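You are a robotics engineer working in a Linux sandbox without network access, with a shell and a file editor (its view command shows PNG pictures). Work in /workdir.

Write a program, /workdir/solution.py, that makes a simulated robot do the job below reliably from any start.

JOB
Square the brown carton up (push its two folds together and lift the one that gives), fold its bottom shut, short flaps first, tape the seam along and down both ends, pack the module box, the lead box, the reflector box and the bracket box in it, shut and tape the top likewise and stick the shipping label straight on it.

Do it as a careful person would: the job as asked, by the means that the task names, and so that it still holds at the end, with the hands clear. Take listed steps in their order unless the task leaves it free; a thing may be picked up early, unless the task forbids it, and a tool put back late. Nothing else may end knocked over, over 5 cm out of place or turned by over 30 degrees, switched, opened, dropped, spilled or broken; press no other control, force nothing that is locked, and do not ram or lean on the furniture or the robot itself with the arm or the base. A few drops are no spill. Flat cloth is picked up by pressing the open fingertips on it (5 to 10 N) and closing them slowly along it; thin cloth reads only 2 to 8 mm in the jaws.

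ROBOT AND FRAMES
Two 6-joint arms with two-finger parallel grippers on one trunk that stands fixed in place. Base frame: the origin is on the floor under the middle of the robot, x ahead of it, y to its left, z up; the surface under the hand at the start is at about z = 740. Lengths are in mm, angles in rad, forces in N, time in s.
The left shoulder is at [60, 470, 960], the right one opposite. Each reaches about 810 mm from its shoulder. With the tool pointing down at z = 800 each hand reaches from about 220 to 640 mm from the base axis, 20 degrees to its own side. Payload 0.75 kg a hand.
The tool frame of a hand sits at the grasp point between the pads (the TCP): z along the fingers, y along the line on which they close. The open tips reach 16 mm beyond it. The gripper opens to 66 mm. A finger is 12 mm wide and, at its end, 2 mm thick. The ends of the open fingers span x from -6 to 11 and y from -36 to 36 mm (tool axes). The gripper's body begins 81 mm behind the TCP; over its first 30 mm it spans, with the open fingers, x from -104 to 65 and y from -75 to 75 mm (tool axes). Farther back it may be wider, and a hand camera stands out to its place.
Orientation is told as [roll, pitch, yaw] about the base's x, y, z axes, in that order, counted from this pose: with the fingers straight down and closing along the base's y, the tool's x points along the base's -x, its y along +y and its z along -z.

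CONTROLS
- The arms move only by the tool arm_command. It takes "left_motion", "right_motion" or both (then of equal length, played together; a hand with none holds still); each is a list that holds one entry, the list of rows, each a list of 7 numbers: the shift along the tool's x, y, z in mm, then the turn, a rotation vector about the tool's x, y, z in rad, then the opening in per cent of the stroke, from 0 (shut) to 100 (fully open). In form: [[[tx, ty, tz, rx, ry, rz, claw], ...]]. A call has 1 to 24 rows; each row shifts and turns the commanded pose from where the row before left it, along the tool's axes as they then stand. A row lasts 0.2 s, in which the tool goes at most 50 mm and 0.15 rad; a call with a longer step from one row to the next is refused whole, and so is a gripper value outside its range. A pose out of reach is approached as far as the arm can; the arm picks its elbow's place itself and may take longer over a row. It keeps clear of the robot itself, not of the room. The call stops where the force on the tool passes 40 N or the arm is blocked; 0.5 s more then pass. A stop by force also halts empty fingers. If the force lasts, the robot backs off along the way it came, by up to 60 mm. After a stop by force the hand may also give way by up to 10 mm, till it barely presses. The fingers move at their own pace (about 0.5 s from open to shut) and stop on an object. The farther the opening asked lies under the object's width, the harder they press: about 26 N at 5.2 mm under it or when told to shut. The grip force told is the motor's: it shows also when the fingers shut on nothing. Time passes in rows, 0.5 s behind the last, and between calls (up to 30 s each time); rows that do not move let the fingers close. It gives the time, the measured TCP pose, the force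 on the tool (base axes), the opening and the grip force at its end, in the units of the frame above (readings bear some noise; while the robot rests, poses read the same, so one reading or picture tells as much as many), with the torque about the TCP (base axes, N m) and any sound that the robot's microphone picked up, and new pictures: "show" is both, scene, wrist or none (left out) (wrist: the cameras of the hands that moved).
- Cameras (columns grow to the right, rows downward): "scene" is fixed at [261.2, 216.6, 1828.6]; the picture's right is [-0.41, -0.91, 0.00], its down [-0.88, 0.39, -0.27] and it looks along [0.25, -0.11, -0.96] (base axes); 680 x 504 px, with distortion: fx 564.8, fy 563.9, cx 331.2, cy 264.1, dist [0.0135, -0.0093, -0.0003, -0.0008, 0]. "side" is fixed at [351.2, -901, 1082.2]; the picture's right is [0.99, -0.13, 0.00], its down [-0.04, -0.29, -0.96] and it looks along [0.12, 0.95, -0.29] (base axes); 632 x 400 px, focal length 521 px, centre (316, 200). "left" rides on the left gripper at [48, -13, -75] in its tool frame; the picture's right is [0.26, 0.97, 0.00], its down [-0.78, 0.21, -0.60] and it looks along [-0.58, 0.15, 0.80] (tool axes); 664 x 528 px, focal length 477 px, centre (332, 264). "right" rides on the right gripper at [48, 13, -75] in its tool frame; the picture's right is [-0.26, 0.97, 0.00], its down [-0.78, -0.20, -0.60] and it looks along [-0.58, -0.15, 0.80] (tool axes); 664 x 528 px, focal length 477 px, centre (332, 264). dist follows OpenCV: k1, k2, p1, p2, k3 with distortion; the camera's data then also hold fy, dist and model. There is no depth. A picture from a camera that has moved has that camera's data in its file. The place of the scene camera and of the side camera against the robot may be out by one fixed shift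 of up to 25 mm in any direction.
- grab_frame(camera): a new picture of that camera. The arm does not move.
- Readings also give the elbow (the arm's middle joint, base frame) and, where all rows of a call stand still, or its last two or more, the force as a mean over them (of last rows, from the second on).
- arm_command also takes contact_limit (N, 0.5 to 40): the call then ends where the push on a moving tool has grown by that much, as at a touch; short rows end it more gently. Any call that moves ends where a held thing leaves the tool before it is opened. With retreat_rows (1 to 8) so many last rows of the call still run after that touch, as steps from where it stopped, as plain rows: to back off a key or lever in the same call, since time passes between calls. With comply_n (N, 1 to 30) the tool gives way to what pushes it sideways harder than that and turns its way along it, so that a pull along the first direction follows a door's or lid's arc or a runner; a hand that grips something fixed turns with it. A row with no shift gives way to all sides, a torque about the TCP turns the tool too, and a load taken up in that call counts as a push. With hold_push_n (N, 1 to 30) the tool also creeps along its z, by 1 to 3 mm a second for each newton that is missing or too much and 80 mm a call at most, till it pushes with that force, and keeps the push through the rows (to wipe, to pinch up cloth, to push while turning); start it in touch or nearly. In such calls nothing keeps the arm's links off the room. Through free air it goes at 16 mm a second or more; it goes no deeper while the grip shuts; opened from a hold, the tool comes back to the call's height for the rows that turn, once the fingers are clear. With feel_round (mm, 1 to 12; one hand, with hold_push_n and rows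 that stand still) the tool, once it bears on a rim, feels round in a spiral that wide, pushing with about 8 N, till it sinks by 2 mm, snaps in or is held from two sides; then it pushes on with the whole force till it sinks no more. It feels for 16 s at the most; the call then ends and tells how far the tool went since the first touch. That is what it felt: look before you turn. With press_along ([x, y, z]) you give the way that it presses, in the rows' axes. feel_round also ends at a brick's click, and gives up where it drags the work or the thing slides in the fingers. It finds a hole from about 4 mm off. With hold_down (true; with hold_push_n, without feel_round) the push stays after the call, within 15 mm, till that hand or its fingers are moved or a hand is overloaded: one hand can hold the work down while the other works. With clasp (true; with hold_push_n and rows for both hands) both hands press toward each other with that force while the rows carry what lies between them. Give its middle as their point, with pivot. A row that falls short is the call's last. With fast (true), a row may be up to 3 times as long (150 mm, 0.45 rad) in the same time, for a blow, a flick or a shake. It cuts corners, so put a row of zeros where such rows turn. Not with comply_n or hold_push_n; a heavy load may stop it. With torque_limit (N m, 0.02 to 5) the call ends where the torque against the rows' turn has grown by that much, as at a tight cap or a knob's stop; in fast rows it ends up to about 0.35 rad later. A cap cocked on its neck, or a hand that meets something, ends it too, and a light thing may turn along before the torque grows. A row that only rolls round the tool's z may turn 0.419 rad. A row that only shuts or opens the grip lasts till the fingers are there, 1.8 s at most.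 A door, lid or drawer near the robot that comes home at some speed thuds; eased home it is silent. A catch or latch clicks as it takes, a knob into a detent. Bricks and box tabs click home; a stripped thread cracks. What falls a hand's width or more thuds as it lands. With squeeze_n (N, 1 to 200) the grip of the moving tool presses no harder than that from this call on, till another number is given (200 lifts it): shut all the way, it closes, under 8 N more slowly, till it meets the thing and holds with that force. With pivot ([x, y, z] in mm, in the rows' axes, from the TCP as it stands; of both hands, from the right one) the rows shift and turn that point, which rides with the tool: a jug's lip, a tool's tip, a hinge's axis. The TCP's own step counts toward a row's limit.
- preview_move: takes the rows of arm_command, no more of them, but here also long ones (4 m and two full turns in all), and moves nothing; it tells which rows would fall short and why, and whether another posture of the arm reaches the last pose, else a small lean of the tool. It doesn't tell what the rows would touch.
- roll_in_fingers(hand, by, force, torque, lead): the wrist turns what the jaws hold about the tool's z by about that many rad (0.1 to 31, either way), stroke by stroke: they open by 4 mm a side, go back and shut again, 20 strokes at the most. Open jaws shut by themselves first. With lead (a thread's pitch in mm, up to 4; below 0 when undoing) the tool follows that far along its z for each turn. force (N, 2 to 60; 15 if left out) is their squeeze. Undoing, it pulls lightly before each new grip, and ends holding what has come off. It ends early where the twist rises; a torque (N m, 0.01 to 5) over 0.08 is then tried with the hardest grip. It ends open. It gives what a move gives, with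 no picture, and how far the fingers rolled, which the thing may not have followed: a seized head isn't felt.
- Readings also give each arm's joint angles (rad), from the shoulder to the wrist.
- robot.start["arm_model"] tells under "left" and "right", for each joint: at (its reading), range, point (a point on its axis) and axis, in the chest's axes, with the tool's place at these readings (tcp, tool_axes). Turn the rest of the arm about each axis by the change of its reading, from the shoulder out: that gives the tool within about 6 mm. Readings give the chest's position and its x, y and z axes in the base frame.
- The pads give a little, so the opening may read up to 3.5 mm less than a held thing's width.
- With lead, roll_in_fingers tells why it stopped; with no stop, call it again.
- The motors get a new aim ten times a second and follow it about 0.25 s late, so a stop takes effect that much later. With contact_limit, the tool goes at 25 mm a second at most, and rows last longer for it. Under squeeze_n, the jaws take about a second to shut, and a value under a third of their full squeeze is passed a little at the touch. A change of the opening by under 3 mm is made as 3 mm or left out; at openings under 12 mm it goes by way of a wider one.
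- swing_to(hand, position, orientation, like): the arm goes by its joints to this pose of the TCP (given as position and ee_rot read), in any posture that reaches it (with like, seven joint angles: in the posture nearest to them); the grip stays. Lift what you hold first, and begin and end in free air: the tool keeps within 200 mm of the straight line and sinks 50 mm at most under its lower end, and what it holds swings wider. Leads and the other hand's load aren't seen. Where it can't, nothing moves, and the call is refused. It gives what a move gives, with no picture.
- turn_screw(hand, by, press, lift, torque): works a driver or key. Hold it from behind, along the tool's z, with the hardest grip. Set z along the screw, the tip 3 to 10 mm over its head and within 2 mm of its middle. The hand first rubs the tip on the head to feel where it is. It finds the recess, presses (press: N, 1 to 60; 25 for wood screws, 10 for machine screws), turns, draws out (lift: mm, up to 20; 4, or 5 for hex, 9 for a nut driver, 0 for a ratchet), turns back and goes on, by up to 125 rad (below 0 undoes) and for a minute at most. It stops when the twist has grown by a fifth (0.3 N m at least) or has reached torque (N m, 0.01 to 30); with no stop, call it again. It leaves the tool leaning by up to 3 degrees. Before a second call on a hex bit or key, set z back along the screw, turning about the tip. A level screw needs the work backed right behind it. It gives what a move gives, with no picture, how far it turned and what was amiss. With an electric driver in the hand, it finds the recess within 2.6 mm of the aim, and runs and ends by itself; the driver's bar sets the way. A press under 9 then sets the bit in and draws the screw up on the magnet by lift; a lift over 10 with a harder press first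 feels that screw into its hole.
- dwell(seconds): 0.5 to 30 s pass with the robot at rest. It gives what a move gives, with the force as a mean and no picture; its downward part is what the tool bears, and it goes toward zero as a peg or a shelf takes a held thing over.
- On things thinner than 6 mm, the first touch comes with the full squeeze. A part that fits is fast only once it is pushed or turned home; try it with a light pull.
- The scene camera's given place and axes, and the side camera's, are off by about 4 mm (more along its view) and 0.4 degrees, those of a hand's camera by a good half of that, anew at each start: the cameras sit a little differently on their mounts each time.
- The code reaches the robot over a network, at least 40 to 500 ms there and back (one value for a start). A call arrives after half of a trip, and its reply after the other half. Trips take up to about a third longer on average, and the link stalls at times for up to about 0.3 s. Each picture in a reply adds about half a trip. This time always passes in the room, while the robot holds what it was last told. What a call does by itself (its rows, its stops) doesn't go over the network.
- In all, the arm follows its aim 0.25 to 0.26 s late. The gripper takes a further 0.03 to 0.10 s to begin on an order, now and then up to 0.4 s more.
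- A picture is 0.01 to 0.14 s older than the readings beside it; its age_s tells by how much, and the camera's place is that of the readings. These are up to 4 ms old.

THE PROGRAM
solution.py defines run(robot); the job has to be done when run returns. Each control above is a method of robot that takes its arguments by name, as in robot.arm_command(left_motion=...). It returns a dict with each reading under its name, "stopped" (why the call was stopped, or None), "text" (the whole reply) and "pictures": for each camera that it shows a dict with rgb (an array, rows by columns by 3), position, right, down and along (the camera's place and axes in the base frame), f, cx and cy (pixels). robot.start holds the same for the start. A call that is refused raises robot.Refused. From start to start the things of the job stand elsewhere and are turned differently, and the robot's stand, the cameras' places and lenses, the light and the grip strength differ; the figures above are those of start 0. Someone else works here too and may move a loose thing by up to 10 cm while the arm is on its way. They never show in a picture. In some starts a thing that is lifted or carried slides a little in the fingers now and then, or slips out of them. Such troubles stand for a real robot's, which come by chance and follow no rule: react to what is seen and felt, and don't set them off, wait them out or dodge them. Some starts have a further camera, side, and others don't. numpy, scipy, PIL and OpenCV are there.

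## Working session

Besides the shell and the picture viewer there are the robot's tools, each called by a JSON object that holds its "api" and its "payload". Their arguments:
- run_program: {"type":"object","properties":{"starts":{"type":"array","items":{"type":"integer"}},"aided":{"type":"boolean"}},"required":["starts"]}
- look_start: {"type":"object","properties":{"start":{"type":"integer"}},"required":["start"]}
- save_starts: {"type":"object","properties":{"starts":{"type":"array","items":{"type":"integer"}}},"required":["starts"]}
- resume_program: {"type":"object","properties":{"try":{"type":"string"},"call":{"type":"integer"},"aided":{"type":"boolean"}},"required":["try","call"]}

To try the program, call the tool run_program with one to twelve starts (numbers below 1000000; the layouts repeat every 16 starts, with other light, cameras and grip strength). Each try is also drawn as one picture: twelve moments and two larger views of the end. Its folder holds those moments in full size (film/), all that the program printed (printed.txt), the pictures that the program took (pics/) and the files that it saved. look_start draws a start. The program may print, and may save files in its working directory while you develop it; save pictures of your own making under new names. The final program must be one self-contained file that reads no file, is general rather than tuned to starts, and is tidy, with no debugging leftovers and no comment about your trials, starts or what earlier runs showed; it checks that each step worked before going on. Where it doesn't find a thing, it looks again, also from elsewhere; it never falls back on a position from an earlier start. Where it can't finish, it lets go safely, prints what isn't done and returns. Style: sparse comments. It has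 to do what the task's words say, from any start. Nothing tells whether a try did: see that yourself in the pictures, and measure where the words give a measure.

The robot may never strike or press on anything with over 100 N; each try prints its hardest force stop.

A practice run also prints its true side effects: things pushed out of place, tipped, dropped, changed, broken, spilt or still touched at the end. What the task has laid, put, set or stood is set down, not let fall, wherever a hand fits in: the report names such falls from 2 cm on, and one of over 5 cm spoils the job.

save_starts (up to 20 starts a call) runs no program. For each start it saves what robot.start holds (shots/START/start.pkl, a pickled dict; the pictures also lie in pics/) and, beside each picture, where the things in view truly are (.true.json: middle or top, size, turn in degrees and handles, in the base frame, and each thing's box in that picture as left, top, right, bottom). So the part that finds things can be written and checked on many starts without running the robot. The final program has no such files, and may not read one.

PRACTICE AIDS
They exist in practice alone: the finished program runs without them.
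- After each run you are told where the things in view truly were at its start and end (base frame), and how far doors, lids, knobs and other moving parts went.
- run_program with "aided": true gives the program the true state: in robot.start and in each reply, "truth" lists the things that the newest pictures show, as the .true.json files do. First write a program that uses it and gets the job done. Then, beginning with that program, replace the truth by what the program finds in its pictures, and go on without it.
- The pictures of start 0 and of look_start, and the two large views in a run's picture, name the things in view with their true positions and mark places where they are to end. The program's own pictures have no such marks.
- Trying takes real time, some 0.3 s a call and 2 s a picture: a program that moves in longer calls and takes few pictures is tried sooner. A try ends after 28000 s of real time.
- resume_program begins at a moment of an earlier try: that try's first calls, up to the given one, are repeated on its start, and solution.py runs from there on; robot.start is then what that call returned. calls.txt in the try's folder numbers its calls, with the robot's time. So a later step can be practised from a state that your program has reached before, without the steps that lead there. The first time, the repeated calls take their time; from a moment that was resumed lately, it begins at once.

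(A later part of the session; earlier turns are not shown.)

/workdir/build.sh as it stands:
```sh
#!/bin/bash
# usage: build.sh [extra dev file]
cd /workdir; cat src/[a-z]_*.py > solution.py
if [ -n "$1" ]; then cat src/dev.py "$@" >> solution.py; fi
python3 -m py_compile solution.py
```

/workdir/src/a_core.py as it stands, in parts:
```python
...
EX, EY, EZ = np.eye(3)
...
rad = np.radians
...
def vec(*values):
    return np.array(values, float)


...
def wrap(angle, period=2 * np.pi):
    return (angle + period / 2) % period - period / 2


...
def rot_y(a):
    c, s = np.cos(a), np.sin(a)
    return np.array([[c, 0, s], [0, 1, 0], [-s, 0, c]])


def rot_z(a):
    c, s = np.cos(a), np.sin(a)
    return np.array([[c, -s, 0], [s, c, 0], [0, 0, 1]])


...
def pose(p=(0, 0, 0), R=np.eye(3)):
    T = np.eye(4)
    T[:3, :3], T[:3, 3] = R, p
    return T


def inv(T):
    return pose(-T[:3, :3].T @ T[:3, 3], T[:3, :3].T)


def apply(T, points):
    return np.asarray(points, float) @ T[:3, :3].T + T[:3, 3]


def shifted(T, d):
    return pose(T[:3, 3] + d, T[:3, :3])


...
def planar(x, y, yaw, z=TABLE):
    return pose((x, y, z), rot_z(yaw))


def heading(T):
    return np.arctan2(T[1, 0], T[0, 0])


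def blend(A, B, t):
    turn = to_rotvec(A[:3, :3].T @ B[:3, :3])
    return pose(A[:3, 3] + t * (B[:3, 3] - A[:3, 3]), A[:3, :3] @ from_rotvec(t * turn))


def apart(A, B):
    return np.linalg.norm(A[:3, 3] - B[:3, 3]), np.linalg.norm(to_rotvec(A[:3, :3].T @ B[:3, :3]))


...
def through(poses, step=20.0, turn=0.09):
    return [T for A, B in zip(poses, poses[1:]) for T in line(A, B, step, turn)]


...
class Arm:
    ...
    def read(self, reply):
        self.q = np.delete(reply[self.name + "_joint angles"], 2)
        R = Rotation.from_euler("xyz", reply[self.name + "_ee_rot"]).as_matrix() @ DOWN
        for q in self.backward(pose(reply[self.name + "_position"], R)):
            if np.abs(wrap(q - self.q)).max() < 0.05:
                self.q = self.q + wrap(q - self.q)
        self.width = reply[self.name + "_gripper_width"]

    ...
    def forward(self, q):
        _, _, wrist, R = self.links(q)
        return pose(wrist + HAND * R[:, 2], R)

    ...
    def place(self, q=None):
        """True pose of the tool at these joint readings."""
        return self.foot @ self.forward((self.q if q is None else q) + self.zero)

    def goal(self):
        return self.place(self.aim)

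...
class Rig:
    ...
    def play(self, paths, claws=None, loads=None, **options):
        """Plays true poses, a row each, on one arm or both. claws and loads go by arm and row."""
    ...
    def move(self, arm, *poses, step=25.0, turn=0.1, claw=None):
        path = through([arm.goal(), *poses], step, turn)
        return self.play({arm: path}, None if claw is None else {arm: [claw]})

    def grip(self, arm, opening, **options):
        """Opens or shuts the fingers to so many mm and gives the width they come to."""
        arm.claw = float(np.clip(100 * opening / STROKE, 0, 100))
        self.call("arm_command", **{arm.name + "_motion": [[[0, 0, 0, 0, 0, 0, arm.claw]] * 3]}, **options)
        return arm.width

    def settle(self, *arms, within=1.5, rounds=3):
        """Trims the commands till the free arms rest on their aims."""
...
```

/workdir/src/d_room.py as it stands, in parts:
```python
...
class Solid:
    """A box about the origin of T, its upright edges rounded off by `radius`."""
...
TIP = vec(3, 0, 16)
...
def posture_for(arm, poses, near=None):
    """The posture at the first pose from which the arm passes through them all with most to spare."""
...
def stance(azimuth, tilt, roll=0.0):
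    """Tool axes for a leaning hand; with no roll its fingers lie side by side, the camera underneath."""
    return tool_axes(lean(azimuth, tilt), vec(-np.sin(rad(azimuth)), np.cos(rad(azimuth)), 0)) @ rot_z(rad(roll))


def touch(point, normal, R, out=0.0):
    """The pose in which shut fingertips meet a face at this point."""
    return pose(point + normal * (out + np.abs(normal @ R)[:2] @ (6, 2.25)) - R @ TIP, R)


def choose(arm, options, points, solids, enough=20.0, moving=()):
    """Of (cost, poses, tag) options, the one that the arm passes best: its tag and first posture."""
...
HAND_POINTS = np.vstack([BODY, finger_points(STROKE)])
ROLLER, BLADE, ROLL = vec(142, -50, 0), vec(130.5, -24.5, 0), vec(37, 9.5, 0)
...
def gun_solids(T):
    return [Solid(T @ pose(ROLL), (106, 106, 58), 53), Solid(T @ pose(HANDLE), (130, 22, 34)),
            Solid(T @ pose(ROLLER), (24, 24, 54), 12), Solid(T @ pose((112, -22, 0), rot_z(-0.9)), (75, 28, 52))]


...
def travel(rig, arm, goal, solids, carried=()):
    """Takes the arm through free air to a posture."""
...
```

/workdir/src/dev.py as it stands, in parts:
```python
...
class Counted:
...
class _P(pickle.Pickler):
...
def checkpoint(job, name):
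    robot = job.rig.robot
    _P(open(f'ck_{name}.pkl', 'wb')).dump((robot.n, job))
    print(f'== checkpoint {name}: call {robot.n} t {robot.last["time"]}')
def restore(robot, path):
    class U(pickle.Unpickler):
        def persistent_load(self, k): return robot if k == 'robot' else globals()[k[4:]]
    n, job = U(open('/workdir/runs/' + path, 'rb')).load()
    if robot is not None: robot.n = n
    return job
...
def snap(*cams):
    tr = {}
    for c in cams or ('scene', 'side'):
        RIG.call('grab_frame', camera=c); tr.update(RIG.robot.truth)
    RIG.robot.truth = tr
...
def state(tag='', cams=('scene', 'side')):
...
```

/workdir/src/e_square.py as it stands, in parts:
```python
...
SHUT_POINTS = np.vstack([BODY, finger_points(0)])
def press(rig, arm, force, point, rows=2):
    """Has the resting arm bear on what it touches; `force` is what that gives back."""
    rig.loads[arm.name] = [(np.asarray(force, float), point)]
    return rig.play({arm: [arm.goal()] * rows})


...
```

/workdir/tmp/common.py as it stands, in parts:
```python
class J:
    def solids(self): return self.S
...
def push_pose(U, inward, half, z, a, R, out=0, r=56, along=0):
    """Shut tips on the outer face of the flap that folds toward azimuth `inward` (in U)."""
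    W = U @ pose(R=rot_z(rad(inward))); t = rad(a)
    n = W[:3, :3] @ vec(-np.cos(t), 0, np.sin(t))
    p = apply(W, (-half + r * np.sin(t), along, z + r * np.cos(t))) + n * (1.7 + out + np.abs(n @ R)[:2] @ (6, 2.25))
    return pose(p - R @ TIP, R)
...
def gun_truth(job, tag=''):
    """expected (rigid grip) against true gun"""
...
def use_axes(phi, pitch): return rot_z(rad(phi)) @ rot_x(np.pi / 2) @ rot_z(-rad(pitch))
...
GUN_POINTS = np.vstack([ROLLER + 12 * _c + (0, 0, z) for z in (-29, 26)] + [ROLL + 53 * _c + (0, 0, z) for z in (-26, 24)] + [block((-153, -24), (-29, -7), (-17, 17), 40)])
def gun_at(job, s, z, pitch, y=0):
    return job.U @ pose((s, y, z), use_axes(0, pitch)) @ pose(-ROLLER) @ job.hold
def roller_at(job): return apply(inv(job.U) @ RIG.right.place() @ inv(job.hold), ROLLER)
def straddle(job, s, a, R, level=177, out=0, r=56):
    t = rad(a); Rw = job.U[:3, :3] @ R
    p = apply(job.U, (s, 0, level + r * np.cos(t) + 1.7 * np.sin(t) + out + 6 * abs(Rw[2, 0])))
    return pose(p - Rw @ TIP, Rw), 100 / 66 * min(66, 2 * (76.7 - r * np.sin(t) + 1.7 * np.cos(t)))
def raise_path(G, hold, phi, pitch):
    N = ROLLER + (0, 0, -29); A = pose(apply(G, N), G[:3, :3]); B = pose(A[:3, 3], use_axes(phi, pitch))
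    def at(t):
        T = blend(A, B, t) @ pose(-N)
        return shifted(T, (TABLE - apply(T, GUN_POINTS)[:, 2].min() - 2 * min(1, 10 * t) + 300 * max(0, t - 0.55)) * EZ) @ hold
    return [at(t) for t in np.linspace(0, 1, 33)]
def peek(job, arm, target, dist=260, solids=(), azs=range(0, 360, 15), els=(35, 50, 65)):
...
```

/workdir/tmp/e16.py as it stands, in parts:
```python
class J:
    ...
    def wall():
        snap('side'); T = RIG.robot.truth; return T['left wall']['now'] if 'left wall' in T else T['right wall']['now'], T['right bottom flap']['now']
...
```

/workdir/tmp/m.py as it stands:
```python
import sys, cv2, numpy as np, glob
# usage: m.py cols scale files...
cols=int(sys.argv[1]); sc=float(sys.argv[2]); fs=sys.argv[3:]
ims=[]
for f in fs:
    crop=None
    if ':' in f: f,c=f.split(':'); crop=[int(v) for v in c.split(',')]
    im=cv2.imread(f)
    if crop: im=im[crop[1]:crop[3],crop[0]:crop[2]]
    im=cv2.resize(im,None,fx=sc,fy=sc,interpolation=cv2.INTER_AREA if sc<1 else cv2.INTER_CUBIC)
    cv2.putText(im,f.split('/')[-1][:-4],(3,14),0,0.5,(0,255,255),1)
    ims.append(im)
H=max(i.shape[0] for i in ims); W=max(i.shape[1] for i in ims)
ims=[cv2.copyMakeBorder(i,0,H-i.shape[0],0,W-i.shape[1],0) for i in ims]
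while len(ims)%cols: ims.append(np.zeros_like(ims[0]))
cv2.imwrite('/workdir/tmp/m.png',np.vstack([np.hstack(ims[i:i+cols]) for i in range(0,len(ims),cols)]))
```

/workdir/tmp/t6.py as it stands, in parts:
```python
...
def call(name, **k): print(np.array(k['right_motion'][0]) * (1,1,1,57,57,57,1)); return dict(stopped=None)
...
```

{"api": "resume_program", "payload": {"try": "052_start13", "call": 323, "aided": true}}

```text
start 13: the program ran to its end; ended at 626 s after 22 calls; force stops 0; side effects: wp gun is still touched; picture: runs/053_start13/film.png
truly, at the start (base frame, mm): brown carton middle [425.0, 55.0, 742.0], turned -90.0 degrees; module box middle [305.0, 272.0, 758.0], turned -105.0 degrees; brown carton inside top [380.0, 55.0, 818.0], turned -90.0 degrees; lead box middle [445.0, 244.0, 755.0], turned 174.0 degrees; reflector box middle [401.0, 463.0, 751.0], turned 10.0 degrees; bracket box middle [419.0, -461.0, 756.0], turned 79.0 degrees; shipping label middle [555.0, 270.0, 815.0], turned -90.0 degrees; brown carton back bottom flap middle [336.0, -95.0, 751.0], turned to 0.0 degrees (shut 90.0, open 0.0); brown carton front bottom flap middle [336.0, 55.0, 742.0], turned to 0.0 degrees (shut 90.0, open 0.0); brown carton right bottom flap middle [340.0, -130.0, 744.0], turned to -0.0 degrees (shut 90.0, open 0.0); brown carton left bottom flap middle [340.0, 90.0, 748.0], turned to 0.0 degrees (shut 90.0, open 0.0); label feeder middle [581.0, 270.0, 777.0], turned -90.0 degrees; brown carton back wall middle [425.0, -95.0, 751.0], turned to 178.0 degrees (shut 90.0, open 0.0); brown carton right wall middle [425.0, -130.0, 744.0], turned to 2.0 degrees (shut 90.0, open 0.0); brown carton left wall middle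 [425.0, 90.0, 748.0], turned to 2.0 degrees (shut 90.0, open 0.0); brown carton back top flap middle [514.0, -95.0, 751.0], turned to 0.0 degrees (shut 90.0, open 0.0)
truly, at the end (base frame, mm): brown carton middle [336.0, -47.0, 866.0], turned -44.0 degrees; module box middle [305.0, 272.0, 758.0], turned -105.0 degrees; brown carton inside top [389.0, 8.0, 911.0], turned -44.0 degrees; lead box middle [445.0, 244.0, 755.0], turned 174.0 degrees; reflector box middle [401.0, 463.0, 751.0], turned 10.0 degrees; bracket box middle [419.0, -461.0, 756.0], turned 79.0 degrees; shipping label middle [555.0, 270.0, 815.0], turned -90.0 degrees; red tape gun middle [340.0, -224.0, 1122.0], turned -58.0 degrees; brown carton left wall middle [311.0, 84.0, 866.0], turned to 87.9 degrees (shut 90.0, open 0.0); brown carton left bottom flap middle [337.0, 56.0, 913.0], turned to 90.0 degrees (shut 90.0, open 0.0); brown carton left top flap middle [310.0, 84.0, 782.0], turned to -0.9 degrees (shut 90.0, open 0.0); brown carton front bottom flap middle [363.0, -20.0, 917.0], turned to 90.0 degrees (shut 90.0, open 0.0); brown carton back bottom flap middle [420.0, 32.0, 917.0], turned to 90.3 degrees (shut 90.0, open 0.0); brown carton back wall middle [446.0, 60.0, 866.0], turned to 92.1 degrees (shut 90.0, open 0.0); brown carton front top flap middle [337.0, -47.0, 778.0], turned to 1.3 degrees (shut 90.0, open 0.0); brown carton back top flap middle [447.0, 60.0, 778.0], turned to -0.3 degrees (shut 90.0, open 0.0)
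truly, parts that move: brown carton back bottom flap turns from 90 (shut) to 0 (open) degrees: 0 at the start, 0 to 90.3 on the way, 90.3 at the end; brown carton front bottom flap turns from 90 (shut) to 0 (open) degrees: 0 at the start, 0 to 90.3 on the way, 90 at the end; brown carton right bottom flap turns from 90 (shut) to 0 (open) degrees: -0 at the start, -0 to 90 on the way, 90 at the end; brown carton left bottom flap turns from 90 (shut) to 0 (open) degrees: 0 at the start, 0 to 90 on the way, 90 at the end; brown carton back wall turns from 90 (shut) to 0 (open) degrees: 178 at the start, 92.1 to 178 on the way, 92.1 at the end; brown carton right wall turns from 90 (shut) to 0 (open) degrees: 2 at the start, 2 to 87.9 on the way, 87.9 at the end; brown carton left wall turns from 90 (shut) to 0 (open) degrees: 2 at the start, 2 to 87.9 on the way, 87.9 at the end; brown carton back top flap turns from 90 (shut) to 0 (open) degrees: 0 at the start, -0.9 to 0 on the way, -0.3 at the end
23 [-122.5   -1.7   99.5] lag 52.0 [-3.6, 17.1, -10.2] [0.52, 0.33, -0.16]
26 [-122.5   -1.8  100.2] lag 50.0 [-3.4, 17.1, -9.7] [0.52, 0.3, -0.12]
29 [-122.    -2.3  100.6] lag 50.0 [-2.6, 15.7, -9.7] [0.48, 0.36, -0.23]
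32 [-121.8   -2.2  100.4] lag 50.0 [-2.2, 15.7, -9.5] [0.38, 0.43, -0.12]
35 [-121.8   -1.3  100.5] lag 49.0 [-2.2, 15.5, -9.0] [0.51, 0.38, -0.25]
38 [-121.8   -1.6  101.3] lag 48.0 [-2.3, 14.8, -8.5] [0.5, 0.31, -0.16]
42 [-121.6   -1.8  101.5] lag 47.0 [-1.8, 14.9, -8.5] [0.54, 0.33, -0.15]
46 [-123.5   -1.2  105.1] lag 44.0 [-2.3, 14.6, -7.3] [0.36, 0.22, -0.2]
50 [-128.    -1.6  107.2] lag 43.0 [-4.2, 16.3, -6.5] [0.49, 0.29, -0.14]
   #338 arm_command: heard: snap
 [345] mid [391.2   6.5 866.3] axis [   0    0 -100] yaw 46 th 88 bb=90 bt=-0 fb=90 ft=1 lb=90 lt=-1
== checkpoint cut: call 345 t 625.8
```

```bash
cd /workdir; P=runs/053_start13/pics; ls $P | grep png | tr '\n' ' '; python3 tmp/m.py 2 1 $(ls $P/*left.png | tail -1) $(ls $P/*side.png | head -1)
```

```text
387_scene.png 398_side.png 399_scene.png 407_left.png 408_scene.png 409_side.png 
```

View /workdir/tmp/m.png

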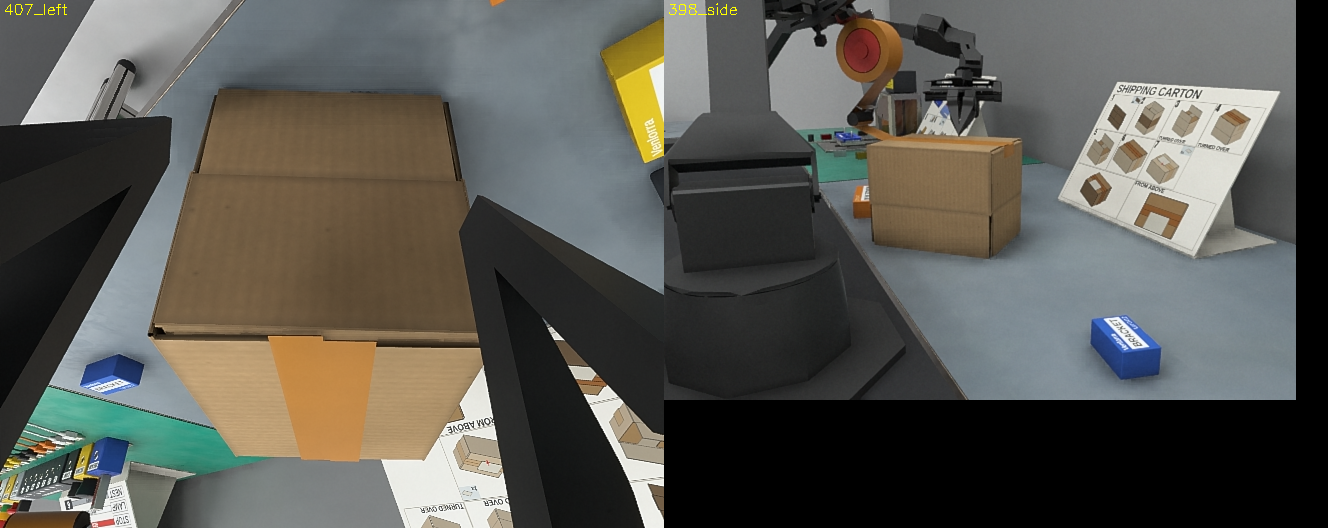

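```bash
cd /workdir
cat > tmp/e30.py <<'EOF'
def run(robot):
    global RIG
    robot = Counted(robot); job = restore(robot, '052_start13/ck_edge.pkl'); RIG = rig = job.rig
    L, R = rig.left, rig.right; U = job.U
    tip = apply(inv(job.hold), ROLLER); E, Z = 113.4, 178.7
    def tell(tag): print(tag, roller_at(job), 'lag', apart(R.told, R.forward(R.q))[0].round(), robot.last['right_contact_force'], robot.last['right_ft_torque'])
    def push(P, f, point=tip): rig.play({R: P}, loads={R: [[(-U[:3, 0] * f, point)]] * len(P)})
    rig.move(R, gun_at(job, -E - 24, Z + 8, 30), gun_at(job, -E - 20, Z - 8, 25), step=4, turn=0.05)
    push([gun_at(job, -E - 14, Z - 8, 25)], 2); push([gun_at(job, -E - 10, Z - 8, 25)] * 2, 6); tell('in')
    push([gun_at(job, -E - 10, z, 25) for z in np.linspace(Z - 8, Z - 70, 10)], 6); tell('down'); snap('side', 'scene'); gun_truth(job); state('', ())
    checkpoint(job, 'down')
    for p in (35, 42, 48):
        push([gun_at(job, -E - 10, Z - 70, q) for q in (p - 4, p - 2, p)], 5); tell(p)
    blade = apply(inv(job.hold), BLADE)
    for p in (52, 56, 60, 65, 70, 75, 80):
        push([U @ pose((-E + 1, 0, Z - 45), use_axes(0, q)) @ pose(-BLADE) @ job.hold for q in (p - 2, p)], 4, blade); tell(p)
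    snap('side', 'scene'); gun_truth(job); state('', ())
    for d in (10, 20, 40, 60):
        rig.move(R, U @ pose((-E - d, 0, Z - 45 - d / 2), use_axes(0, 80)) @ pose(-BLADE) @ job.hold, step=6); tell(f'away {d}')
    snap('side', 'scene')
    rig.move(R, gun_at(job, -E - 50, Z + 40, 70), step=12); snap('side')
    rig.loads['left'] = (); rig.move(L, shifted(L.goal(), 10 * EZ), step=4); rig.move(L, shifted(L.goal(), 40 * EZ))
    rig.move(R, gun_at(job, 100, Z + 60, 80, -200))
    tube = [Solid(U @ pose((0, 0, 90)), (230, 160, 180))]
    peek(job, L, apply(U, (-E, 0, 140)), 230, job.S + tube, (-45, -60, -75)); state()
    checkpoint(job, 'cut')
EOF
./build.sh tmp/common.py tmp/e30.py && python3 tmp/dry.py | tail -1
```

```text
dry ok
```

{"api": "resume_program", "payload": {"try": "052_start13", "call": 317, "aided": true}}

```text
start 13: the program ran to its end; ended at 633 s after 36 calls; force stops 2, the hardest at 40 N; side effects: wp gun is still touched; picture: runs/054_start13/film.png
truly, at the start (base frame, mm): brown carton middle [425.0, 55.0, 742.0], turned -90.0 degrees; module box middle [305.0, 272.0, 758.0], turned -105.0 degrees; brown carton inside top [380.0, 55.0, 818.0], turned -90.0 degrees; lead box middle [445.0, 244.0, 755.0], turned 174.0 degrees; reflector box middle [401.0, 463.0, 751.0], turned 10.0 degrees; bracket box middle [419.0, -461.0, 756.0], turned 79.0 degrees; shipping label middle [555.0, 270.0, 815.0], turned -90.0 degrees; brown carton back bottom flap middle [336.0, -95.0, 751.0], turned to 0.0 degrees (shut 90.0, open 0.0); brown carton front bottom flap middle [336.0, 55.0, 742.0], turned to 0.0 degrees (shut 90.0, open 0.0); brown carton right bottom flap middle [340.0, -130.0, 744.0], turned to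 -0.0 degrees (shut 90.0, open 0.0); brown carton left bottom flap middle [340.0, 90.0, 748.0], turned to 0.0 degrees (shut 90.0, open 0.0); label feeder middle [581.0, 270.0, 777.0], turned -90.0 degrees; brown carton back wall middle [425.0, -95.0, 751.0], turned to 178.0 degrees (shut 90.0, open 0.0); brown carton right wall middle [425.0, -130.0, 744.0], turned to 2.0 degrees (shut 90.0, open 0.0); brown carton left wall middle [425.0, 90.0, 748.0], turned to 2.0 degrees (shut 90.0, open 0.0); brown carton back top flap middle [514.0, -95.0, 751.0], turned to 0.0 degrees (shut 90.0, open 0.0)
truly, at the end (base frame, mm): brown carton middle [356.0, -66.0, 866.0], turned -44.0 degrees; module box middle [305.0, 272.0, 758.0], turned -105.0 degrees; brown carton inside top [409.0, -12.0, 911.0], turned -44.0 degrees; lead box middle [445.0, 244.0, 755.0], turned 174.0 degrees; reflector box middle [401.0, 463.0, 751.0], turned 10.0 degrees; bracket box middle [419.0, -461.0, 756.0], turned 79.0 degrees; shipping label middle [555.0, 270.0, 815.0], turned -90.0 degrees; red tape gun middle [336.0, -223.0, 1135.0], turned -38.0 degrees; brown carton left wall middle [331.0, 65.0, 866.0], turned to 87.9 degrees (shut 90.0, open 0.0); brown carton left bottom flap middle [358.0, 37.0, 913.0], turned to 90.0 degrees (shut 90.0, open 0.0); brown carton left top flap middle [332.0, 64.0, 782.0], turned to 1.4 degrees (shut 90.0, open 0.0); brown carton front bottom flap middle [382.0, -39.0, 917.0], turned to 90.2 degrees (shut 90.0, open 0.0); brown carton back bottom flap middle [440.0, 12.0, 917.0], turned to 90.3 degrees (shut 90.0, open 0.0); brown carton back wall middle [467.0, 40.0, 866.0], turned to 92.1 degrees (shut 90.0, open 0.0); brown carton front top flap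 middle [356.0, -66.0, 778.0], turned to 1.5 degrees (shut 90.0, open 0.0); brown carton back top flap middle [467.0, 40.0, 778.0], turned to -0.8 degrees (shut 90.0, open 0.0)
truly, parts that move: brown carton back bottom flap turns from 90 (shut) to 0 (open) degrees: 0 at the start, 0 to 90.3 on the way, 90.3 at the end; brown carton front bottom flap turns from 90 (shut) to 0 (open) degrees: 0 at the start, 0 to 90.3 on the way, 90.2 at the end; brown carton right bottom flap turns from 90 (shut) to 0 (open) degrees: -0 at the start, -0 to 90 on the way, 90 at the end; brown carton left bottom flap turns from 90 (shut) to 0 (open) degrees: 0 at the start, 0 to 90 on the way, 90 at the end; brown carton back wall turns from 90 (shut) to 0 (open) degrees: 178 at the start, 92.1 to 178 on the way, 92.1 at the end; brown carton right wall turns from 90 (shut) to 0 (open) degrees: 2 at the start, 2 to 87.9 on the way, 87.9 at the end; brown carton left wall turns from 90 (shut) to 0 (open) degrees: 2 at the start, 2 to 87.9 on the way, 87.9 at the end; brown carton back top flap turns from 90 (shut) to 0 (open) degrees: 0 at the start, -0.9 to 0 on the way, -0.8 at the end
   #320 arm_command: heard: rip
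in [-121.    -1.   165.2] lag 50.0 [-4.4, 17.6, -8.2] [0.6, 0.41, -0.05]
   #321 arm_command: heard: rip
down [-118.8   -1.5  106.6] lag 20.0 [-3.0, -0.5, -0.1] [0.41, 0.69, 0.2]
 [323] gun c(in expected) [ 0.6 -2.6 -0.5] tilt 90 exp 90 droop -2.7 pry -2.7 w 22.3
 [323] mid [391.    6.  866.3] axis [   0    0 -100] yaw 46 th 88 bb=90 bt=-1 fb=90 lb=90 rb=90
== checkpoint down: call 323 t 599.5
35 [-115.3   -8.2   67.2] lag 91.0 [-2.6, 30.7, -20.0] [0.68, 0.49, -0.23]
stopped: stopped in row 1 (right hand): the arm was blocked; the commanded pose is now the measured one
42 [-117.1   -8.8   64.7] lag 0.0 [0.0, 2.2, -2.2] [0.2, 0.08, 0.0]
   #326 arm_command: heard: snap
stopped: stopped in row 4 (right hand): the force on the tool passed its limit at 40 N (the readings are from after the stop); the commanded pose is now the measured one
48 [-104.2  -16.3   35.6] lag 0.0 [-0.4, -10.6, -1.6] [0.09, 0.25, 0.18]
stopped: stopped in row 4 (right hand): the force on the tool passed its limit at 40 N (the readings are from after the stop); the commanded pose is now the measured one
52 [-102.1  -19.7   20.2] lag 0.0 [-0.2, -2.0, -1.4] [0.19, 0.24, 0.17]
56 [-116.6    5.2  127.6] lag 25.0 [0.7, 13.0, -7.2] [0.25, 0.08, -0.12]
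60 [-119.5    4.9  127.5] lag 25.0 [0.5, 13.7, -6.8] [0.21, 0.1, -0.2]
65 [-120.6    5.3  128.7] lag 24.0 [0.5, 12.7, -6.7] [0.2, 0.14, -0.18]
70 [-121.4    6.5  129.7] lag 24.0 [1.1, 11.6, -6.9] [0.18, 0.12, -0.09]
75 [-122.7    6.   131.2] lag 23.0 [0.3, 12.8, -7.7] [0.24, 0.05, -0.21]
80 [-124.6    6.2  132.7] lag 23.0 [2.0, 11.5, -7.0] [0.18, 0.08, -0.1]
 [335] gun c(in expected) [ 1.6 -0.9 -0.6] tilt 91 exp 91 droop -1.0 pry -1.3 w 21.8
 [335] mid [411.3 -13.2 866.3] axis [   0    0 -100] yaw 46 th 88 bb=90 bt=-1 fb=90 lb=90 rb=90
away 10 [-149.     3.   132.3] lag 4.0 [-1.0, -9.7, -2.5] [-0.03, 0.14, 0.18]
away 20 [-158.8    3.5  127.2] lag 4.0 [-1.2, -9.4, -2.9] [-0.02, 0.17, 0.18]
away 40 [-178.6    4.2  117.3] lag 3.0 [-0.6, -10.5, -2.4] [-0.04, 0.12, 0.22]
away 60 [-199.7    4.1  108.1] lag 3.0 [-0.3, -10.6, -2.8] [0.03, 0.13, 0.18]
 [353] mid [411.4 -13.  866.3] axis [   0    0 -100] yaw 46 th 88 bb=90 bt=-1 fb=90 ft=2 lb=90 lt=1
== checkpoint cut: call 353 t 632.2
```

```bash
cd /workdir; P=runs/054_start13/pics; ls $P | grep png | tr '\n' ' '; python3 tmp/m.py 2 0.8 $(ls $P/*left.png | tail -1) $(ls $P/*scene.png | sed -n 2p):100,100,500,450
```

```text
381_scene.png 386_side.png 387_scene.png 398_side.png 399_scene.png 404_side.png 405_scene.png 407_side.png 415_left.png 416_scene.png 417_side.png 
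```

View /workdir/tmp/m.png

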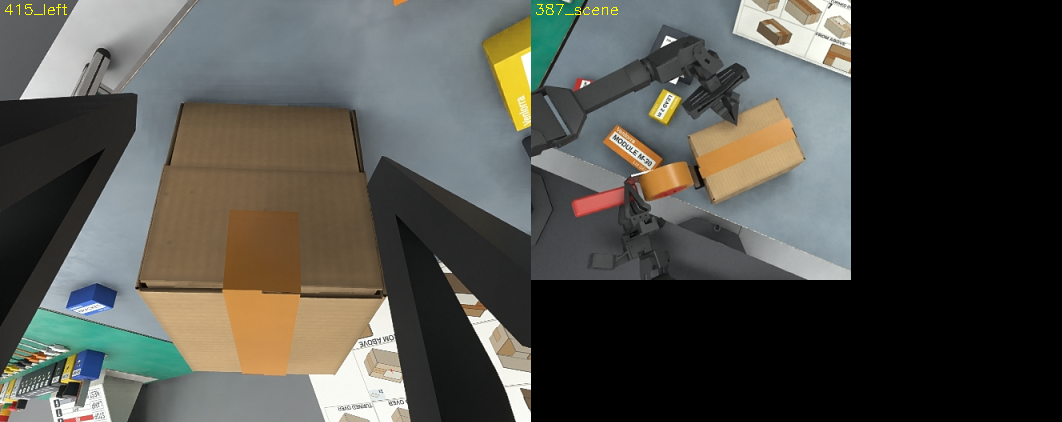

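```bash
cd /workdir
cat > tmp/e31.py <<'EOF'
def swivel(job, U, V, level):
    rig = job.rig; plans = {}; other = ()
    a0, a1 = np.degrees(heading(U)), np.degrees(heading(U) + wrap(heading(V) - heading(U)))
    def at(arm, t, out, d0, d1, roll, up=0):
        F = blend(U, V, t); n = F[:3, 0] * -arm.side
        R = stance(a0 + t * (a1 - a0) + 90 - 90 * arm.side + d0 + t * (d1 - d0), 58, roll)
        return touch(F[:3, 3] + n * 113.4 + (level - 30 + up) * EZ, n, R, out)
    for arm in rig.arms[::-1]:
        def path(*k): return [at(arm, 0, 40, *k)] + [at(arm, t, 0, *k) for t in np.linspace(0, 1, 6)] + [at(arm, 1, 40, *k)]
        opts = [((abs(d0) + abs(d1)) / 90, path(d0, d1, roll), (d0, d1, roll)) for d0 in (-40, -20, 0, 20, 40) for d1 in (-50, -40, -20, 0, 20, 40) for roll in (0, 180)]
        plans[arm], q = choose(arm, opts, SHUT_POINTS, job.solids()); print(arm.name, plans[arm])
        rig.grip(arm, 0); travel(rig, arm, q, job.solids() + [Solid(U @ pose((0, 0, 127)), (230, 160, 254))])
    def go(steps): rig.play({a: [at(a, t, out, *plans[a]) for t, out in steps] for a in rig.arms})
    go([(0, o) for o in (30, 20, 12, 7, 3, 0, -2, -4, -5)])
    go([(t, -5) for t in np.linspace(0, 1, 22)[1:]] + [(1, -5)])
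    go([(1, o) for o in (0, 5, 15, 28, 40)])
def run(robot):
    global RIG
    robot = Counted(robot); job = restore(robot, '046_start13/ck_long.pkl'); RIG = rig = job.rig
    L, R = rig.left, rig.right; U = job.U
    inw = {L: 0, R: 180}; Rs = dict(zip(rig.arms, job.Rs))
    def fold(path): rig.play({a: [push_pose(U, inw[a], 76.7, 177, t, Rs[a], out) for t, out in path] for a in rig.arms})
    fold([(95, 0)]); [rig.call('dwell', seconds=30) for _ in range(3)]
    fold([(t, 0) for t in range(90, 20, -8)] + [(20, 20)])
    U = U @ pose(R=rot_z(-np.pi / 2)); V = planar(395, -10, rad(-28))
    swivel(job, U, V, 177); C, th = state('turned')
    U = job.U = V if 'Fake' in str(type(robot._r)) else planar(*(C[:2, 3] + job.off[:2]), np.arctan2(-C[0, 1], C[1, 1]) - np.pi / 2 + rad(th - 90) * 0)
    tube = [Solid(U @ pose((0, 0, 115)), (230, 160, 230))]
    G = job.gun = pose(vec(454, -310, 769) + job.off)
    job.S = [s for s in job.S if np.linalg.norm(s.T[:2, 3] - apply(G, (0, -20, 0))[:2]) > 150 or abs(s.T[2, 3] - 769) > 2]
    rig.grip(R, 50); job.hold = job.hold0 = pose((-39, -18, -3), stance(0, 0, 180))
    P = raise_path(G, job.hold, -20, 70); travel(rig, R, posture_for(R, [shifted(P[0], 80 * EZ)] + P)[1], job.S + gun_solids(G) + tube)
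    rig.move(R, P[0], step=12); rig.settle(R); rig.grip(R, 0); rig.loads['right'] = [(-3 * EZ, TIP)]; rig.play({R: P}); snap('side'); gun_truth(job, 'up')
    job.hold = inv(pose((4.5, -2, 1.5), rot_y(rad(1.5)))) @ job.hold
    opts = [(r / 900, [straddle(job, -75, a, stance(az, 35, r), out=o)[0] for a, o in ((50, 30), (90, 0))], stance(az, 35, r)) for r in (0, 180) for az in (0,)]
    Rl, q = choose(L, opts, HAND_POINTS, job.S)
    rig.grip(L, 66); travel(rig, L, q, job.S + tube)
    steps = [(50, o) for o in (20, 10, 0)] + [(a, 0) for a in range(53, 91, 3)] + [(90, 0)] * 2
    P = [straddle(job, -75, a, Rl, out=o) for a, o in steps]
    rig.play({L: [p for p, _ in P]}, {L: [c for _, c in P]}, {L: [[(np.interp(a, [53, 90], [0, 14]) * EZ, TIP)] for a, _ in steps]}); rig.loads['left'] = [(14 * EZ, TIP)]
    rig.loads['right'] = [(-3.5 * EZ, apply(inv(job.hold), (15, 0, 0)))]
    E, Z = 113.4, 178.7
    path = [gun_at(job, 150, 118, 120), gun_at(job, 125, 118, 120), gun_at(job, 125, 190, 110), gun_at(job, 0, 190, 85), gun_at(job, -125, 190, 38), gun_at(job, -125, 115, 38), gun_at(job, -125, 115, 70)]
    sp, q = posture_for(R, through(path)); print('spare', sp)
    travel(rig, R, q, job.S + tube, [apply(inv(job.hold), GUN_POINTS)]); rig.settle(R); state('held', ('side',)); gun_truth(job, 'before')
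    tip = apply(inv(job.hold), ROLLER)
    def lay(steps, f=6):
        P = [gun_at(job, s + 10 * np.cos(rad(a)), z + 10 * np.sin(rad(a)), p) for s, z, a, p in steps]
        rig.play({R: P}, loads={R: [[(U[:3, :3] @ vec(np.cos(rad(a)), 0, np.sin(rad(a))) * f, tip)] for s, z, a, p in steps]})
    def tell(tag): print(tag, roller_at(job), 'lag', apart(R.told, R.forward(R.q))[0].round(), robot.last['right_contact_force'], robot.last['right_ft_torque'])
    rig.move(R, gun_at(job, 126, 122, 120), step=5); lay([(E, 122, 0, 120)], 3); lay([(E, 122, 0, 120)] * 2); tell('touch')
    lay([(E, z, 0, 120) for z in np.linspace(127, Z - 6, 8)]); tell('wall'); snap('side'); gun_truth(job)
    lay([(E, Z, a, p) for a, p in ((0, 116), (20, 112), (45, 106), (70, 100), (90, 95), (90, 90))] + [(s, Z, 90, 85) for s in np.linspace(E - 5, 0, 18)], 5); tell('top')
    rig.loads['left'] = (); rig.move(L, L.goal() @ pose((0, 0, -15)), step=5); rig.move(L, L.goal() @ pose((0, 0, -50)))
    opts = []
    for az in (-90, -75, -60):
        for s in (0, -30):
            Rw = U[:3, :3] @ stance(az, 40, 180); P = [touch(apply(U, (s, 58, Z)), EZ, Rw, o) for o in (50, 0)]
            opts.append(((90 + az) / 60 - s / 100, P, P))
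    P, q = choose(L, opts, SHUT_POINTS, job.S); rig.grip(L, 0)
    tube = [Solid(U @ pose((0, 0, 90)), (230, 160, 180))]
    travel(rig, L, q, job.S + tube + gun_solids(R.place() @ inv(job.hold)))
    rig.move(L, shifted(P[1], 8 * EZ), step=12); rig.move(L, P[1], step=3); press(rig, L, 14 * EZ, TIP)
    lay([(s, Z, 90, p) for s, p in zip(np.linspace(-5, -E, 20), np.linspace(83, 38, 20))], 5); tell('end')
    def push(P, f, point=tip): rig.play({R: P}, loads={R: [[(-U[:3, 0] * f, point)]] * len(P)})
    rig.move(R, gun_at(job, -E - 24, Z + 8, 36), gun_at(job, -E - 20, Z - 10, 36), step=4, turn=0.05)
    push([gun_at(job, -E - 14, Z - 11, 36)], 2); push([gun_at(job, -E - 10, Z - 12, 36)] * 2, 6); tell('in')
    push([gun_at(job, -E - 10, z, 36) for z in np.linspace(Z - 16, Z - 62, 8)], 6); tell('down'); snap('side'); gun_truth(job); state('', ())
    checkpoint(job, 'down')
    for p in (42, 48):
        push([gun_at(job, -E - 10, Z - 62, q) for q in (p - 4, p - 2, p)], 5); tell(p)
    blade = apply(inv(job.hold), BLADE)
    for p in (52, 56, 60, 65, 70):
        push([U @ pose((-E + 1, 0, Z - 37), use_axes(0, q)) @ pose(-BLADE) @ job.hold for q in (p - 2, p)], 4, blade); tell(p)
    snap('side'); gun_truth(job); state('', ())
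    for d in (5, 10, 20, 40):
        rig.move(R, U @ pose((-E - d, 0, Z - 37 - d / 2), use_axes(0, 70)) @ pose(-BLADE) @ job.hold, step=6); tell(f'away {d}')
    snap('side')
    rig.move(R, gun_at(job, -E - 50, Z + 40, 70), step=12); snap('side')
    rig.loads['left'] = (); rig.move(L, shifted(L.goal(), 10 * EZ), step=4); rig.move(L, shifted(L.goal(), 40 * EZ))
    rig.move(R, gun_at(job, 100, Z + 60, 80, -200))
    peek(job, L, apply(U, (-E, 0, 140)), 230, job.S + tube, (-45, -60, -75)); state()
    checkpoint(job, 'cut')
EOF
./build.sh tmp/common.py tmp/e31.py && python3 tmp/dry.py | grep -v unseen | cut -c1-60 | tr '\n' ';'
```

```text
right (0, -50, 0);left (0, -40, 0);spare 0.5085245810104397;touch [123.4  -0.  122. ] lag 43.0 [0, 0, 0] [0, 0, 0];wall [123.4  -0.  172.7] lag 50.0 [0, 0, 0] [0, 0, 0];top [ -0.    0.  188.7] lag 19.0 [0, 0, 0] [0, 0, 0];end [-113.4   -0.   188.7] lag 7.0 [0, 0, 0] [0, 0, 0];in [-123.4    0.   166.7] lag 37.0 [0, 0, 0] [0, 0, 0];down [-123.4   -0.   116.7] lag 19.0 [0, 0, 0] [0, 0, 0];42 [-123.4   -0.   116.7] lag 35.0 [0, 0, 0] [0, 0, 0];48 [-123.4   -0.   116.7] lag 34.0 [0, 0, 0] [0, 0, 0];52 [-125.4   -0.   116.9] lag 34.0 [0, 0, 0] [0, 0, 0];56 [-127.1    0.   117.9] lag 34.0 [0, 0, 0] [0, 0, 0];60 [-128.7    0.   119. ] lag 33.0 [0, 0, 0] [0, 0, 0];65 [-130.7    0.   120.5] lag 33.0 [0, 0, 0] [0, 0, 0];70 [-132.4   -0.   122.2] lag 33.0 [0, 0, 0] [0, 0, 0];away 5 [-138.4   -0.   119.7] lag 19.0 [0, 0, 0] [0, 0, 0];away 10 [-143.4    0.   117.2] lag 19.0 [0, 0, 0] [0, 0, 0];away 20 [-153.4   -0.   112.2] lag 19.0 [0, 0, 0] [0, 0, 0];away 40 [-173.4   -0.   102.2] lag 19.0 [0, 0, 0] [0, 0, 0];dry ok;
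```

{"api": "resume_program", "payload": {"try": "046_start13", "call": 213, "aided": true}}

```text
start 13: the program crashed; ended at 500 s after 37 calls; force stops 1, the hardest at 44 N; side effects: wp gun is still touched; picture: runs/055_start13/film.png
truly, at the start (base frame, mm): brown carton middle [425.0, 55.0, 742.0], turned -90.0 degrees; module box middle [305.0, 272.0, 758.0], turned -105.0 degrees; brown carton inside top [380.0, 55.0, 818.0], turned -90.0 degrees; lead box middle [445.0, 244.0, 755.0], turned 174.0 degrees; reflector box middle [401.0, 463.0, 751.0], turned 10.0 degrees; bracket box middle [419.0, -461.0, 756.0], turned 79.0 degrees; shipping label middle [555.0, 270.0, 815.0], turned -90.0 degrees; brown carton back bottom flap middle [336.0, -95.0, 751.0], turned to 0.0 degrees (shut 90.0, open 0.0); brown carton front bottom flap middle [336.0, 55.0, 742.0], turned to 0.0 degrees (shut 90.0, open 0.0); brown carton right bottom flap middle [340.0, -130.0, 744.0], turned to -0.0 degrees (shut 90.0, open 0.0); brown carton left bottom flap middle [340.0, 90.0, 748.0], turned to 0.0 degrees (shut 90.0, open 0.0); label feeder middle [581.0, 270.0, 777.0], turned -90.0 degrees; brown carton back wall middle [425.0, -95.0, 751.0], turned to 178.0 degrees (shut 90.0, open 0.0); brown carton right wall middle [425.0, -130.0, 744.0], turned to 2.0 degrees (shut 90.0, open 0.0); brown carton left wall middle [425.0, 90.0, 748.0], turned to 2.0 degrees (shut 90.0, open 0.0); brown carton back top flap middle [514.0, -95.0, 751.0], turned to 0.0 degrees (shut 90.0, open 0.0)
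truly, at the end (base frame, mm): module box middle [305.0, 272.0, 758.0], turned -105.0 degrees; brown carton inside top [430.0, 99.0, 819.0], turned -94.0 degrees; lead box middle [445.0, 244.0, 755.0], turned 174.0 degrees; reflector box middle [401.0, 463.0, 751.0], turned 10.0 degrees; bracket box middle [419.0, -461.0, 756.0], turned 79.0 degrees; shipping label middle [555.0, 270.0, 815.0], turned -90.0 degrees; red tape gun middle [580.0, -388.0, 1030.0], turned -18.0 degrees; brown carton left wall middle [477.0, 131.0, 748.0], turned to 2.0 degrees (shut 90.0, open 0.0); brown carton left bottom flap middle [392.0, 137.0, 749.0], turned to -0.4 degrees (shut 90.0, open 0.0); brown carton left top flap middle [562.0, 126.0, 749.0], turned to -1.0 degrees (shut 90.0, open 0.0); brown carton front bottom flap middle [386.0, 102.0, 742.0], turned to -0.4 degrees (shut 90.0, open 0.0); brown carton front top flap middle [563.0, 91.0, 742.0], turned to 1.1 degrees (shut 90.0, open 0.0); brown carton back wall middle [465.0, -53.0, 751.0], turned to 178.0 degrees (shut 90.0, open 0.0); label feeder middle [581.0, 270.0, 777.0], turned -90.0 degrees; brown carton back bottom flap middle [376.0, -47.0, 752.0], turned to -0.6 degrees (shut 90.0, open 0.0); brown carton back top flap middle [553.0, -59.0, 751.0], turned to 0.1 degrees (shut 90.0, open 0.0)
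truly, parts that move: brown carton back bottom flap turns from 90 (shut) to 0 (open) degrees: 0 at the start, -0.8 to 0 on the way, -0.6 at the end; brown carton front bottom flap turns from 90 (shut) to 0 (open) degrees: 0 at the start, -2.5 to 0.1 on the way, -0.4 at the end; brown carton right bottom flap turns from 90 (shut) to 0 (open) degrees: -0 at the start, -0 to 1.5 on the way, 0.9 at the end; brown carton left bottom flap turns from 90 (shut) to 0 (open) degrees: 0 at the start, -0.4 to 0.5 on the way, -0.4 at the end; brown carton back wall turns from 90 (shut) to 0 (open) degrees: 178 at the start, 167.8 to 178 on the way, 178 at the end; brown carton right wall turns from 90 (shut) to 0 (open) degrees: 2 at the start, 2 to 12.2 on the way, 2 at the end; brown carton left wall turns from 90 (shut) to 0 (open) degrees: 2 at the start, 2 to 12.2 on the way, 2 at the end; brown carton back top flap turns from 90 (shut) to 0 (open) degrees: 0 at the start, 0 to 0.1 on the way, 0.1 at the end
right (0, -50, 0)
left (0, -40, 0)
turned [234] mid [469.6  21.7 746.6] axis [100  -7   0] yaw -4 th 2 bb=-1 bt=0 fb=-0 ft=1 lb=-0 rb=1
up [245] gun c(in expected) [ 0.4 -3.1  1.1] tilt 90 exp 89 droop 1.3 pry 0.7 w 21.8
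spare -1.0
Traceback (most recent call last):
  File "solution.py", line 1099, in run
    travel(rig, R, q, job.S + tube, [apply(inv(job.hold), GUN_POINTS)]); rig.settle(R); state('held', ('side',)); gun_truth(job, 'before')
    ~~~~~~^^^^^^^^^^^^^^^^^^^^^^^^^^^^^^^^^^^^^^^^^^^^^^^^^^^^^^^^^^^^^
  File "solution.py", line 783, in travel
    way = route(arm, goal, points, solids) or route(arm, goal, points, solids, 12.0)
          ~~~~~^^^^^^^^^^^^^^^^^^^^^^^^^^^
  File "solution.py", line 744, in route
    ends = [(tool(q), min(clearance(arm, q, points, solids), want) - 4) for q in (arm.aim, goal)]
             ~~~~^^^
  File "solution.py", line 742, in tool
    return arm.forward(q)[:3, 3]
           ~~~~~~~~~~~^^^
  File "solution.py", line 171, in forward
    _, _, wrist, R = self.links(q)
                     ~~~~~~~~~~^^^
  File "solution.py", line 162, in links
    A = rot_z(m * q[0])
                  ~^^^
TypeError: 'NoneType' object is not subscriptable
```

```bash
cd /workdir
python3 - <<'EOF'
s=open('/workdir/tmp/e31.py').read()
a=s.index("    def push(P, f")
head='''def run(robot):
    global RIG
    robot = Counted(robot); job = restore(robot, '052_start13/ck_edge.pkl'); RIG = rig = job.rig
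    L, R = rig.left, rig.right; U = job.U
    tip = apply(inv(job.hold), ROLLER); E, Z = 113.4, 178.7; tube = [Solid(U @ pose((0, 0, 90)), (230, 160, 180))]
    def tell(tag): print(tag, roller_at(job), 'lag', apart(R.told, R.forward(R.q))[0].round(), robot.last['right_contact_force'], robot.last['right_ft_torque'])
'''
open('/workdir/tmp/e32.py','w').write(head+s[a:].replace(", 36)",", 38)"))
EOF
./build.sh tmp/common.py tmp/e32.py && python3 tmp/dry.py | tail -1
```

```text
dry ok
```

{"api": "resume_program", "payload": {"try": "052_start13", "call": 317, "aided": true}}

```text
start 13: the program ran to its end; ended at 626 s after 30 calls; force stops 0; side effects: wp gun is still touched; picture: runs/056_start13/film.png
truly, at the start (base frame, mm): brown carton middle [425.0, 55.0, 742.0], turned -90.0 degrees; module box middle [305.0, 272.0, 758.0], turned -105.0 degrees; brown carton inside top [380.0, 55.0, 818.0], turned -90.0 degrees; lead box middle [445.0, 244.0, 755.0], turned 174.0 degrees; reflector box middle [401.0, 463.0, 751.0], turned 10.0 degrees; bracket box middle [419.0, -461.0, 756.0], turned 79.0 degrees; shipping label middle [555.0, 270.0, 815.0], turned -90.0 degrees; brown carton back bottom flap middle [336.0, -95.0, 751.0], turned to 0.0 degrees (shut 90.0, open 0.0); brown carton front bottom flap middle [336.0, 55.0, 742.0], turned to 0.0 degrees (shut 90.0, open 0.0); brown carton right bottom flap middle [340.0, -130.0, 744.0], turned to -0.0 degrees (shut 90.0, open 0.0); brown carton left bottom flap middle [340.0, 90.0, 748.0], turned to 0.0 degrees (shut 90.0, open 0.0); label feeder middle [581.0, 270.0, 777.0], turned -90.0 degrees; brown carton back wall middle [425.0, -95.0, 751.0], turned to 178.0 degrees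 (shut 90.0, open 0.0); brown carton right wall middle [425.0, -130.0, 744.0], turned to 2.0 degrees (shut 90.0, open 0.0); brown carton left wall middle [425.0, 90.0, 748.0], turned to 2.0 degrees (shut 90.0, open 0.0); brown carton back top flap middle [514.0, -95.0, 751.0], turned to 0.0 degrees (shut 90.0, open 0.0)
truly, at the end (base frame, mm): brown carton middle [336.0, -47.0, 866.0], turned -44.0 degrees; module box middle [305.0, 272.0, 758.0], turned -105.0 degrees; brown carton inside top [389.0, 8.0, 911.0], turned -44.0 degrees; lead box middle [445.0, 244.0, 755.0], turned 174.0 degrees; reflector box middle [401.0, 463.0, 751.0], turned 10.0 degrees; bracket box middle [419.0, -461.0, 756.0], turned 79.0 degrees; shipping label middle [555.0, 270.0, 815.0], turned -90.0 degrees; red tape gun middle [340.0, -223.0, 1121.0], turned -49.0 degrees; brown carton left wall middle [311.0, 84.0, 866.0], turned to 87.9 degrees (shut 90.0, open 0.0); brown carton left bottom flap middle [337.0, 56.0, 913.0], turned to 90.0 degrees (shut 90.0, open 0.0); brown carton left top flap middle [310.0, 84.0, 782.0], turned to -0.9 degrees (shut 90.0, open 0.0); brown carton front bottom flap middle [363.0, -20.0, 917.0], turned to 90.1 degrees (shut 90.0, open 0.0); brown carton back bottom flap middle [420.0, 32.0, 917.0], turned to 90.3 degrees (shut 90.0, open 0.0); brown carton back wall middle [446.0, 60.0, 866.0], turned to 92.1 degrees (shut 90.0, open 0.0); brown carton front top flap middle [337.0, -47.0, 778.0], turned to 1.4 degrees (shut 90.0, open 0.0); brown carton back top flap middle [447.0, 60.0, 778.0], turned to -0.4 degrees (shut 90.0, open 0.0)
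truly, parts that move: brown carton back bottom flap turns from 90 (shut) to 0 (open) degrees: 0 at the start, 0 to 90.3 on the way, 90.3 at the end; brown carton front bottom flap turns from 90 (shut) to 0 (open) degrees: 0 at the start, 0 to 90.2 on the way, 90.1 at the end; brown carton right bottom flap turns from 90 (shut) to 0 (open) degrees: -0 at the start, -0 to 90 on the way, 90 at the end; brown carton left bottom flap turns from 90 (shut) to 0 (open) degrees: 0 at the start, 0 to 90 on the way, 90 at the end; brown carton back wall turns from 90 (shut) to 0 (open) degrees: 178 at the start, 92.1 to 178 on the way, 92.1 at the end; brown carton right wall turns from 90 (shut) to 0 (open) degrees: 2 at the start, 2 to 87.9 on the way, 87.9 at the end; brown carton left wall turns from 90 (shut) to 0 (open) degrees: 2 at the start, 2 to 87.9 on the way, 87.9 at the end; brown carton back top flap turns from 90 (shut) to 0 (open) degrees: 0 at the start, -0.9 to 0 on the way, -0.4 at the end
in [-119.4    0.1  161.7] lag 49.0 [-2.9, 15.4, -7.3] [0.6, 0.52, 0.02]
down [-116.4   -0.5  116.1] lag 16.0 [-2.4, 5.1, -0.7] [0.47, 0.69, 0.18]
 [322] gun c(in expected) [ 1.  -2.6  0.3] tilt 90 exp 90 droop -2.7 pry -2.9 w 22.3
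 [322] mid [391.    5.8 866.3] axis [   0    0 -100] yaw 46 th 88 bb=90 bt=-1 fb=90 lb=90 rb=90
== checkpoint down: call 322 t 597.7
42 [-116.2   -1.9  112.3] lag 47.0 [-1.5, 15.0, -8.4] [0.49, 0.35, -0.16]
48 [-118.2   -0.6  117.5] lag 43.0 [-2.9, 15.0, -7.1] [0.44, 0.3, -0.14]
52 [-122.4   -0.4  118.4] lag 41.0 [-3.8, 9.3, -5.7] [0.52, 0.15, -0.01]
56 [-125.7   -0.4  120.3] lag 40.0 [-2.8, 14.1, -5.2] [0.4, 0.3, -0.05]
60 [-127.7   -0.   123.4] lag 37.0 [-2.3, 15.0, -4.3] [0.54, 0.28, -0.08]
65 [-131.8    0.9  126.4] lag 35.0 [-3.1, 15.4, -2.9] [0.45, 0.33, -0.2]
70 [-133.7    1.   131.1] lag 32.0 [-2.5, 11.9, -1.9] [0.47, 0.23, -0.05]
 [330] gun c(in expected) [ 1.8 -2.7  1.1] tilt 89 exp 91 droop -2.7 pry -3.1 w 22.3
 [330] mid [391.    5.7 866.3] axis [   0    0 -100] yaw 46 th 88 bb=90 bt=-1 fb=90 lb=90 rb=90
away 5 [-142.6    0.1  123.8] lag 16.0 [-2.0, -9.3, -1.2] [0.11, 0.23, 0.18]
away 10 [-146.9   -0.2  119.6] lag 17.0 [-2.5, -8.7, -2.5] [0.05, 0.19, 0.17]
away 20 [-155.    -0.8  112.5] lag 20.0 [-0.7, -10.5, -2.6] [0.01, 0.18, 0.25]
   #334 arm_command: heard: snap
away 40 [-173.5   -2.7  101.4] lag 21.0 [-0.1, -10.7, -2.0] [0.03, 0.15, 0.19]
 [347] mid [391.2   6.5 866.3] axis [   0    0 -100] yaw 46 th 88 bb=90 bt=-0 fb=90 ft=1 lb=90 lt=-1
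== checkpoint cut: call 347 t 625.3
```

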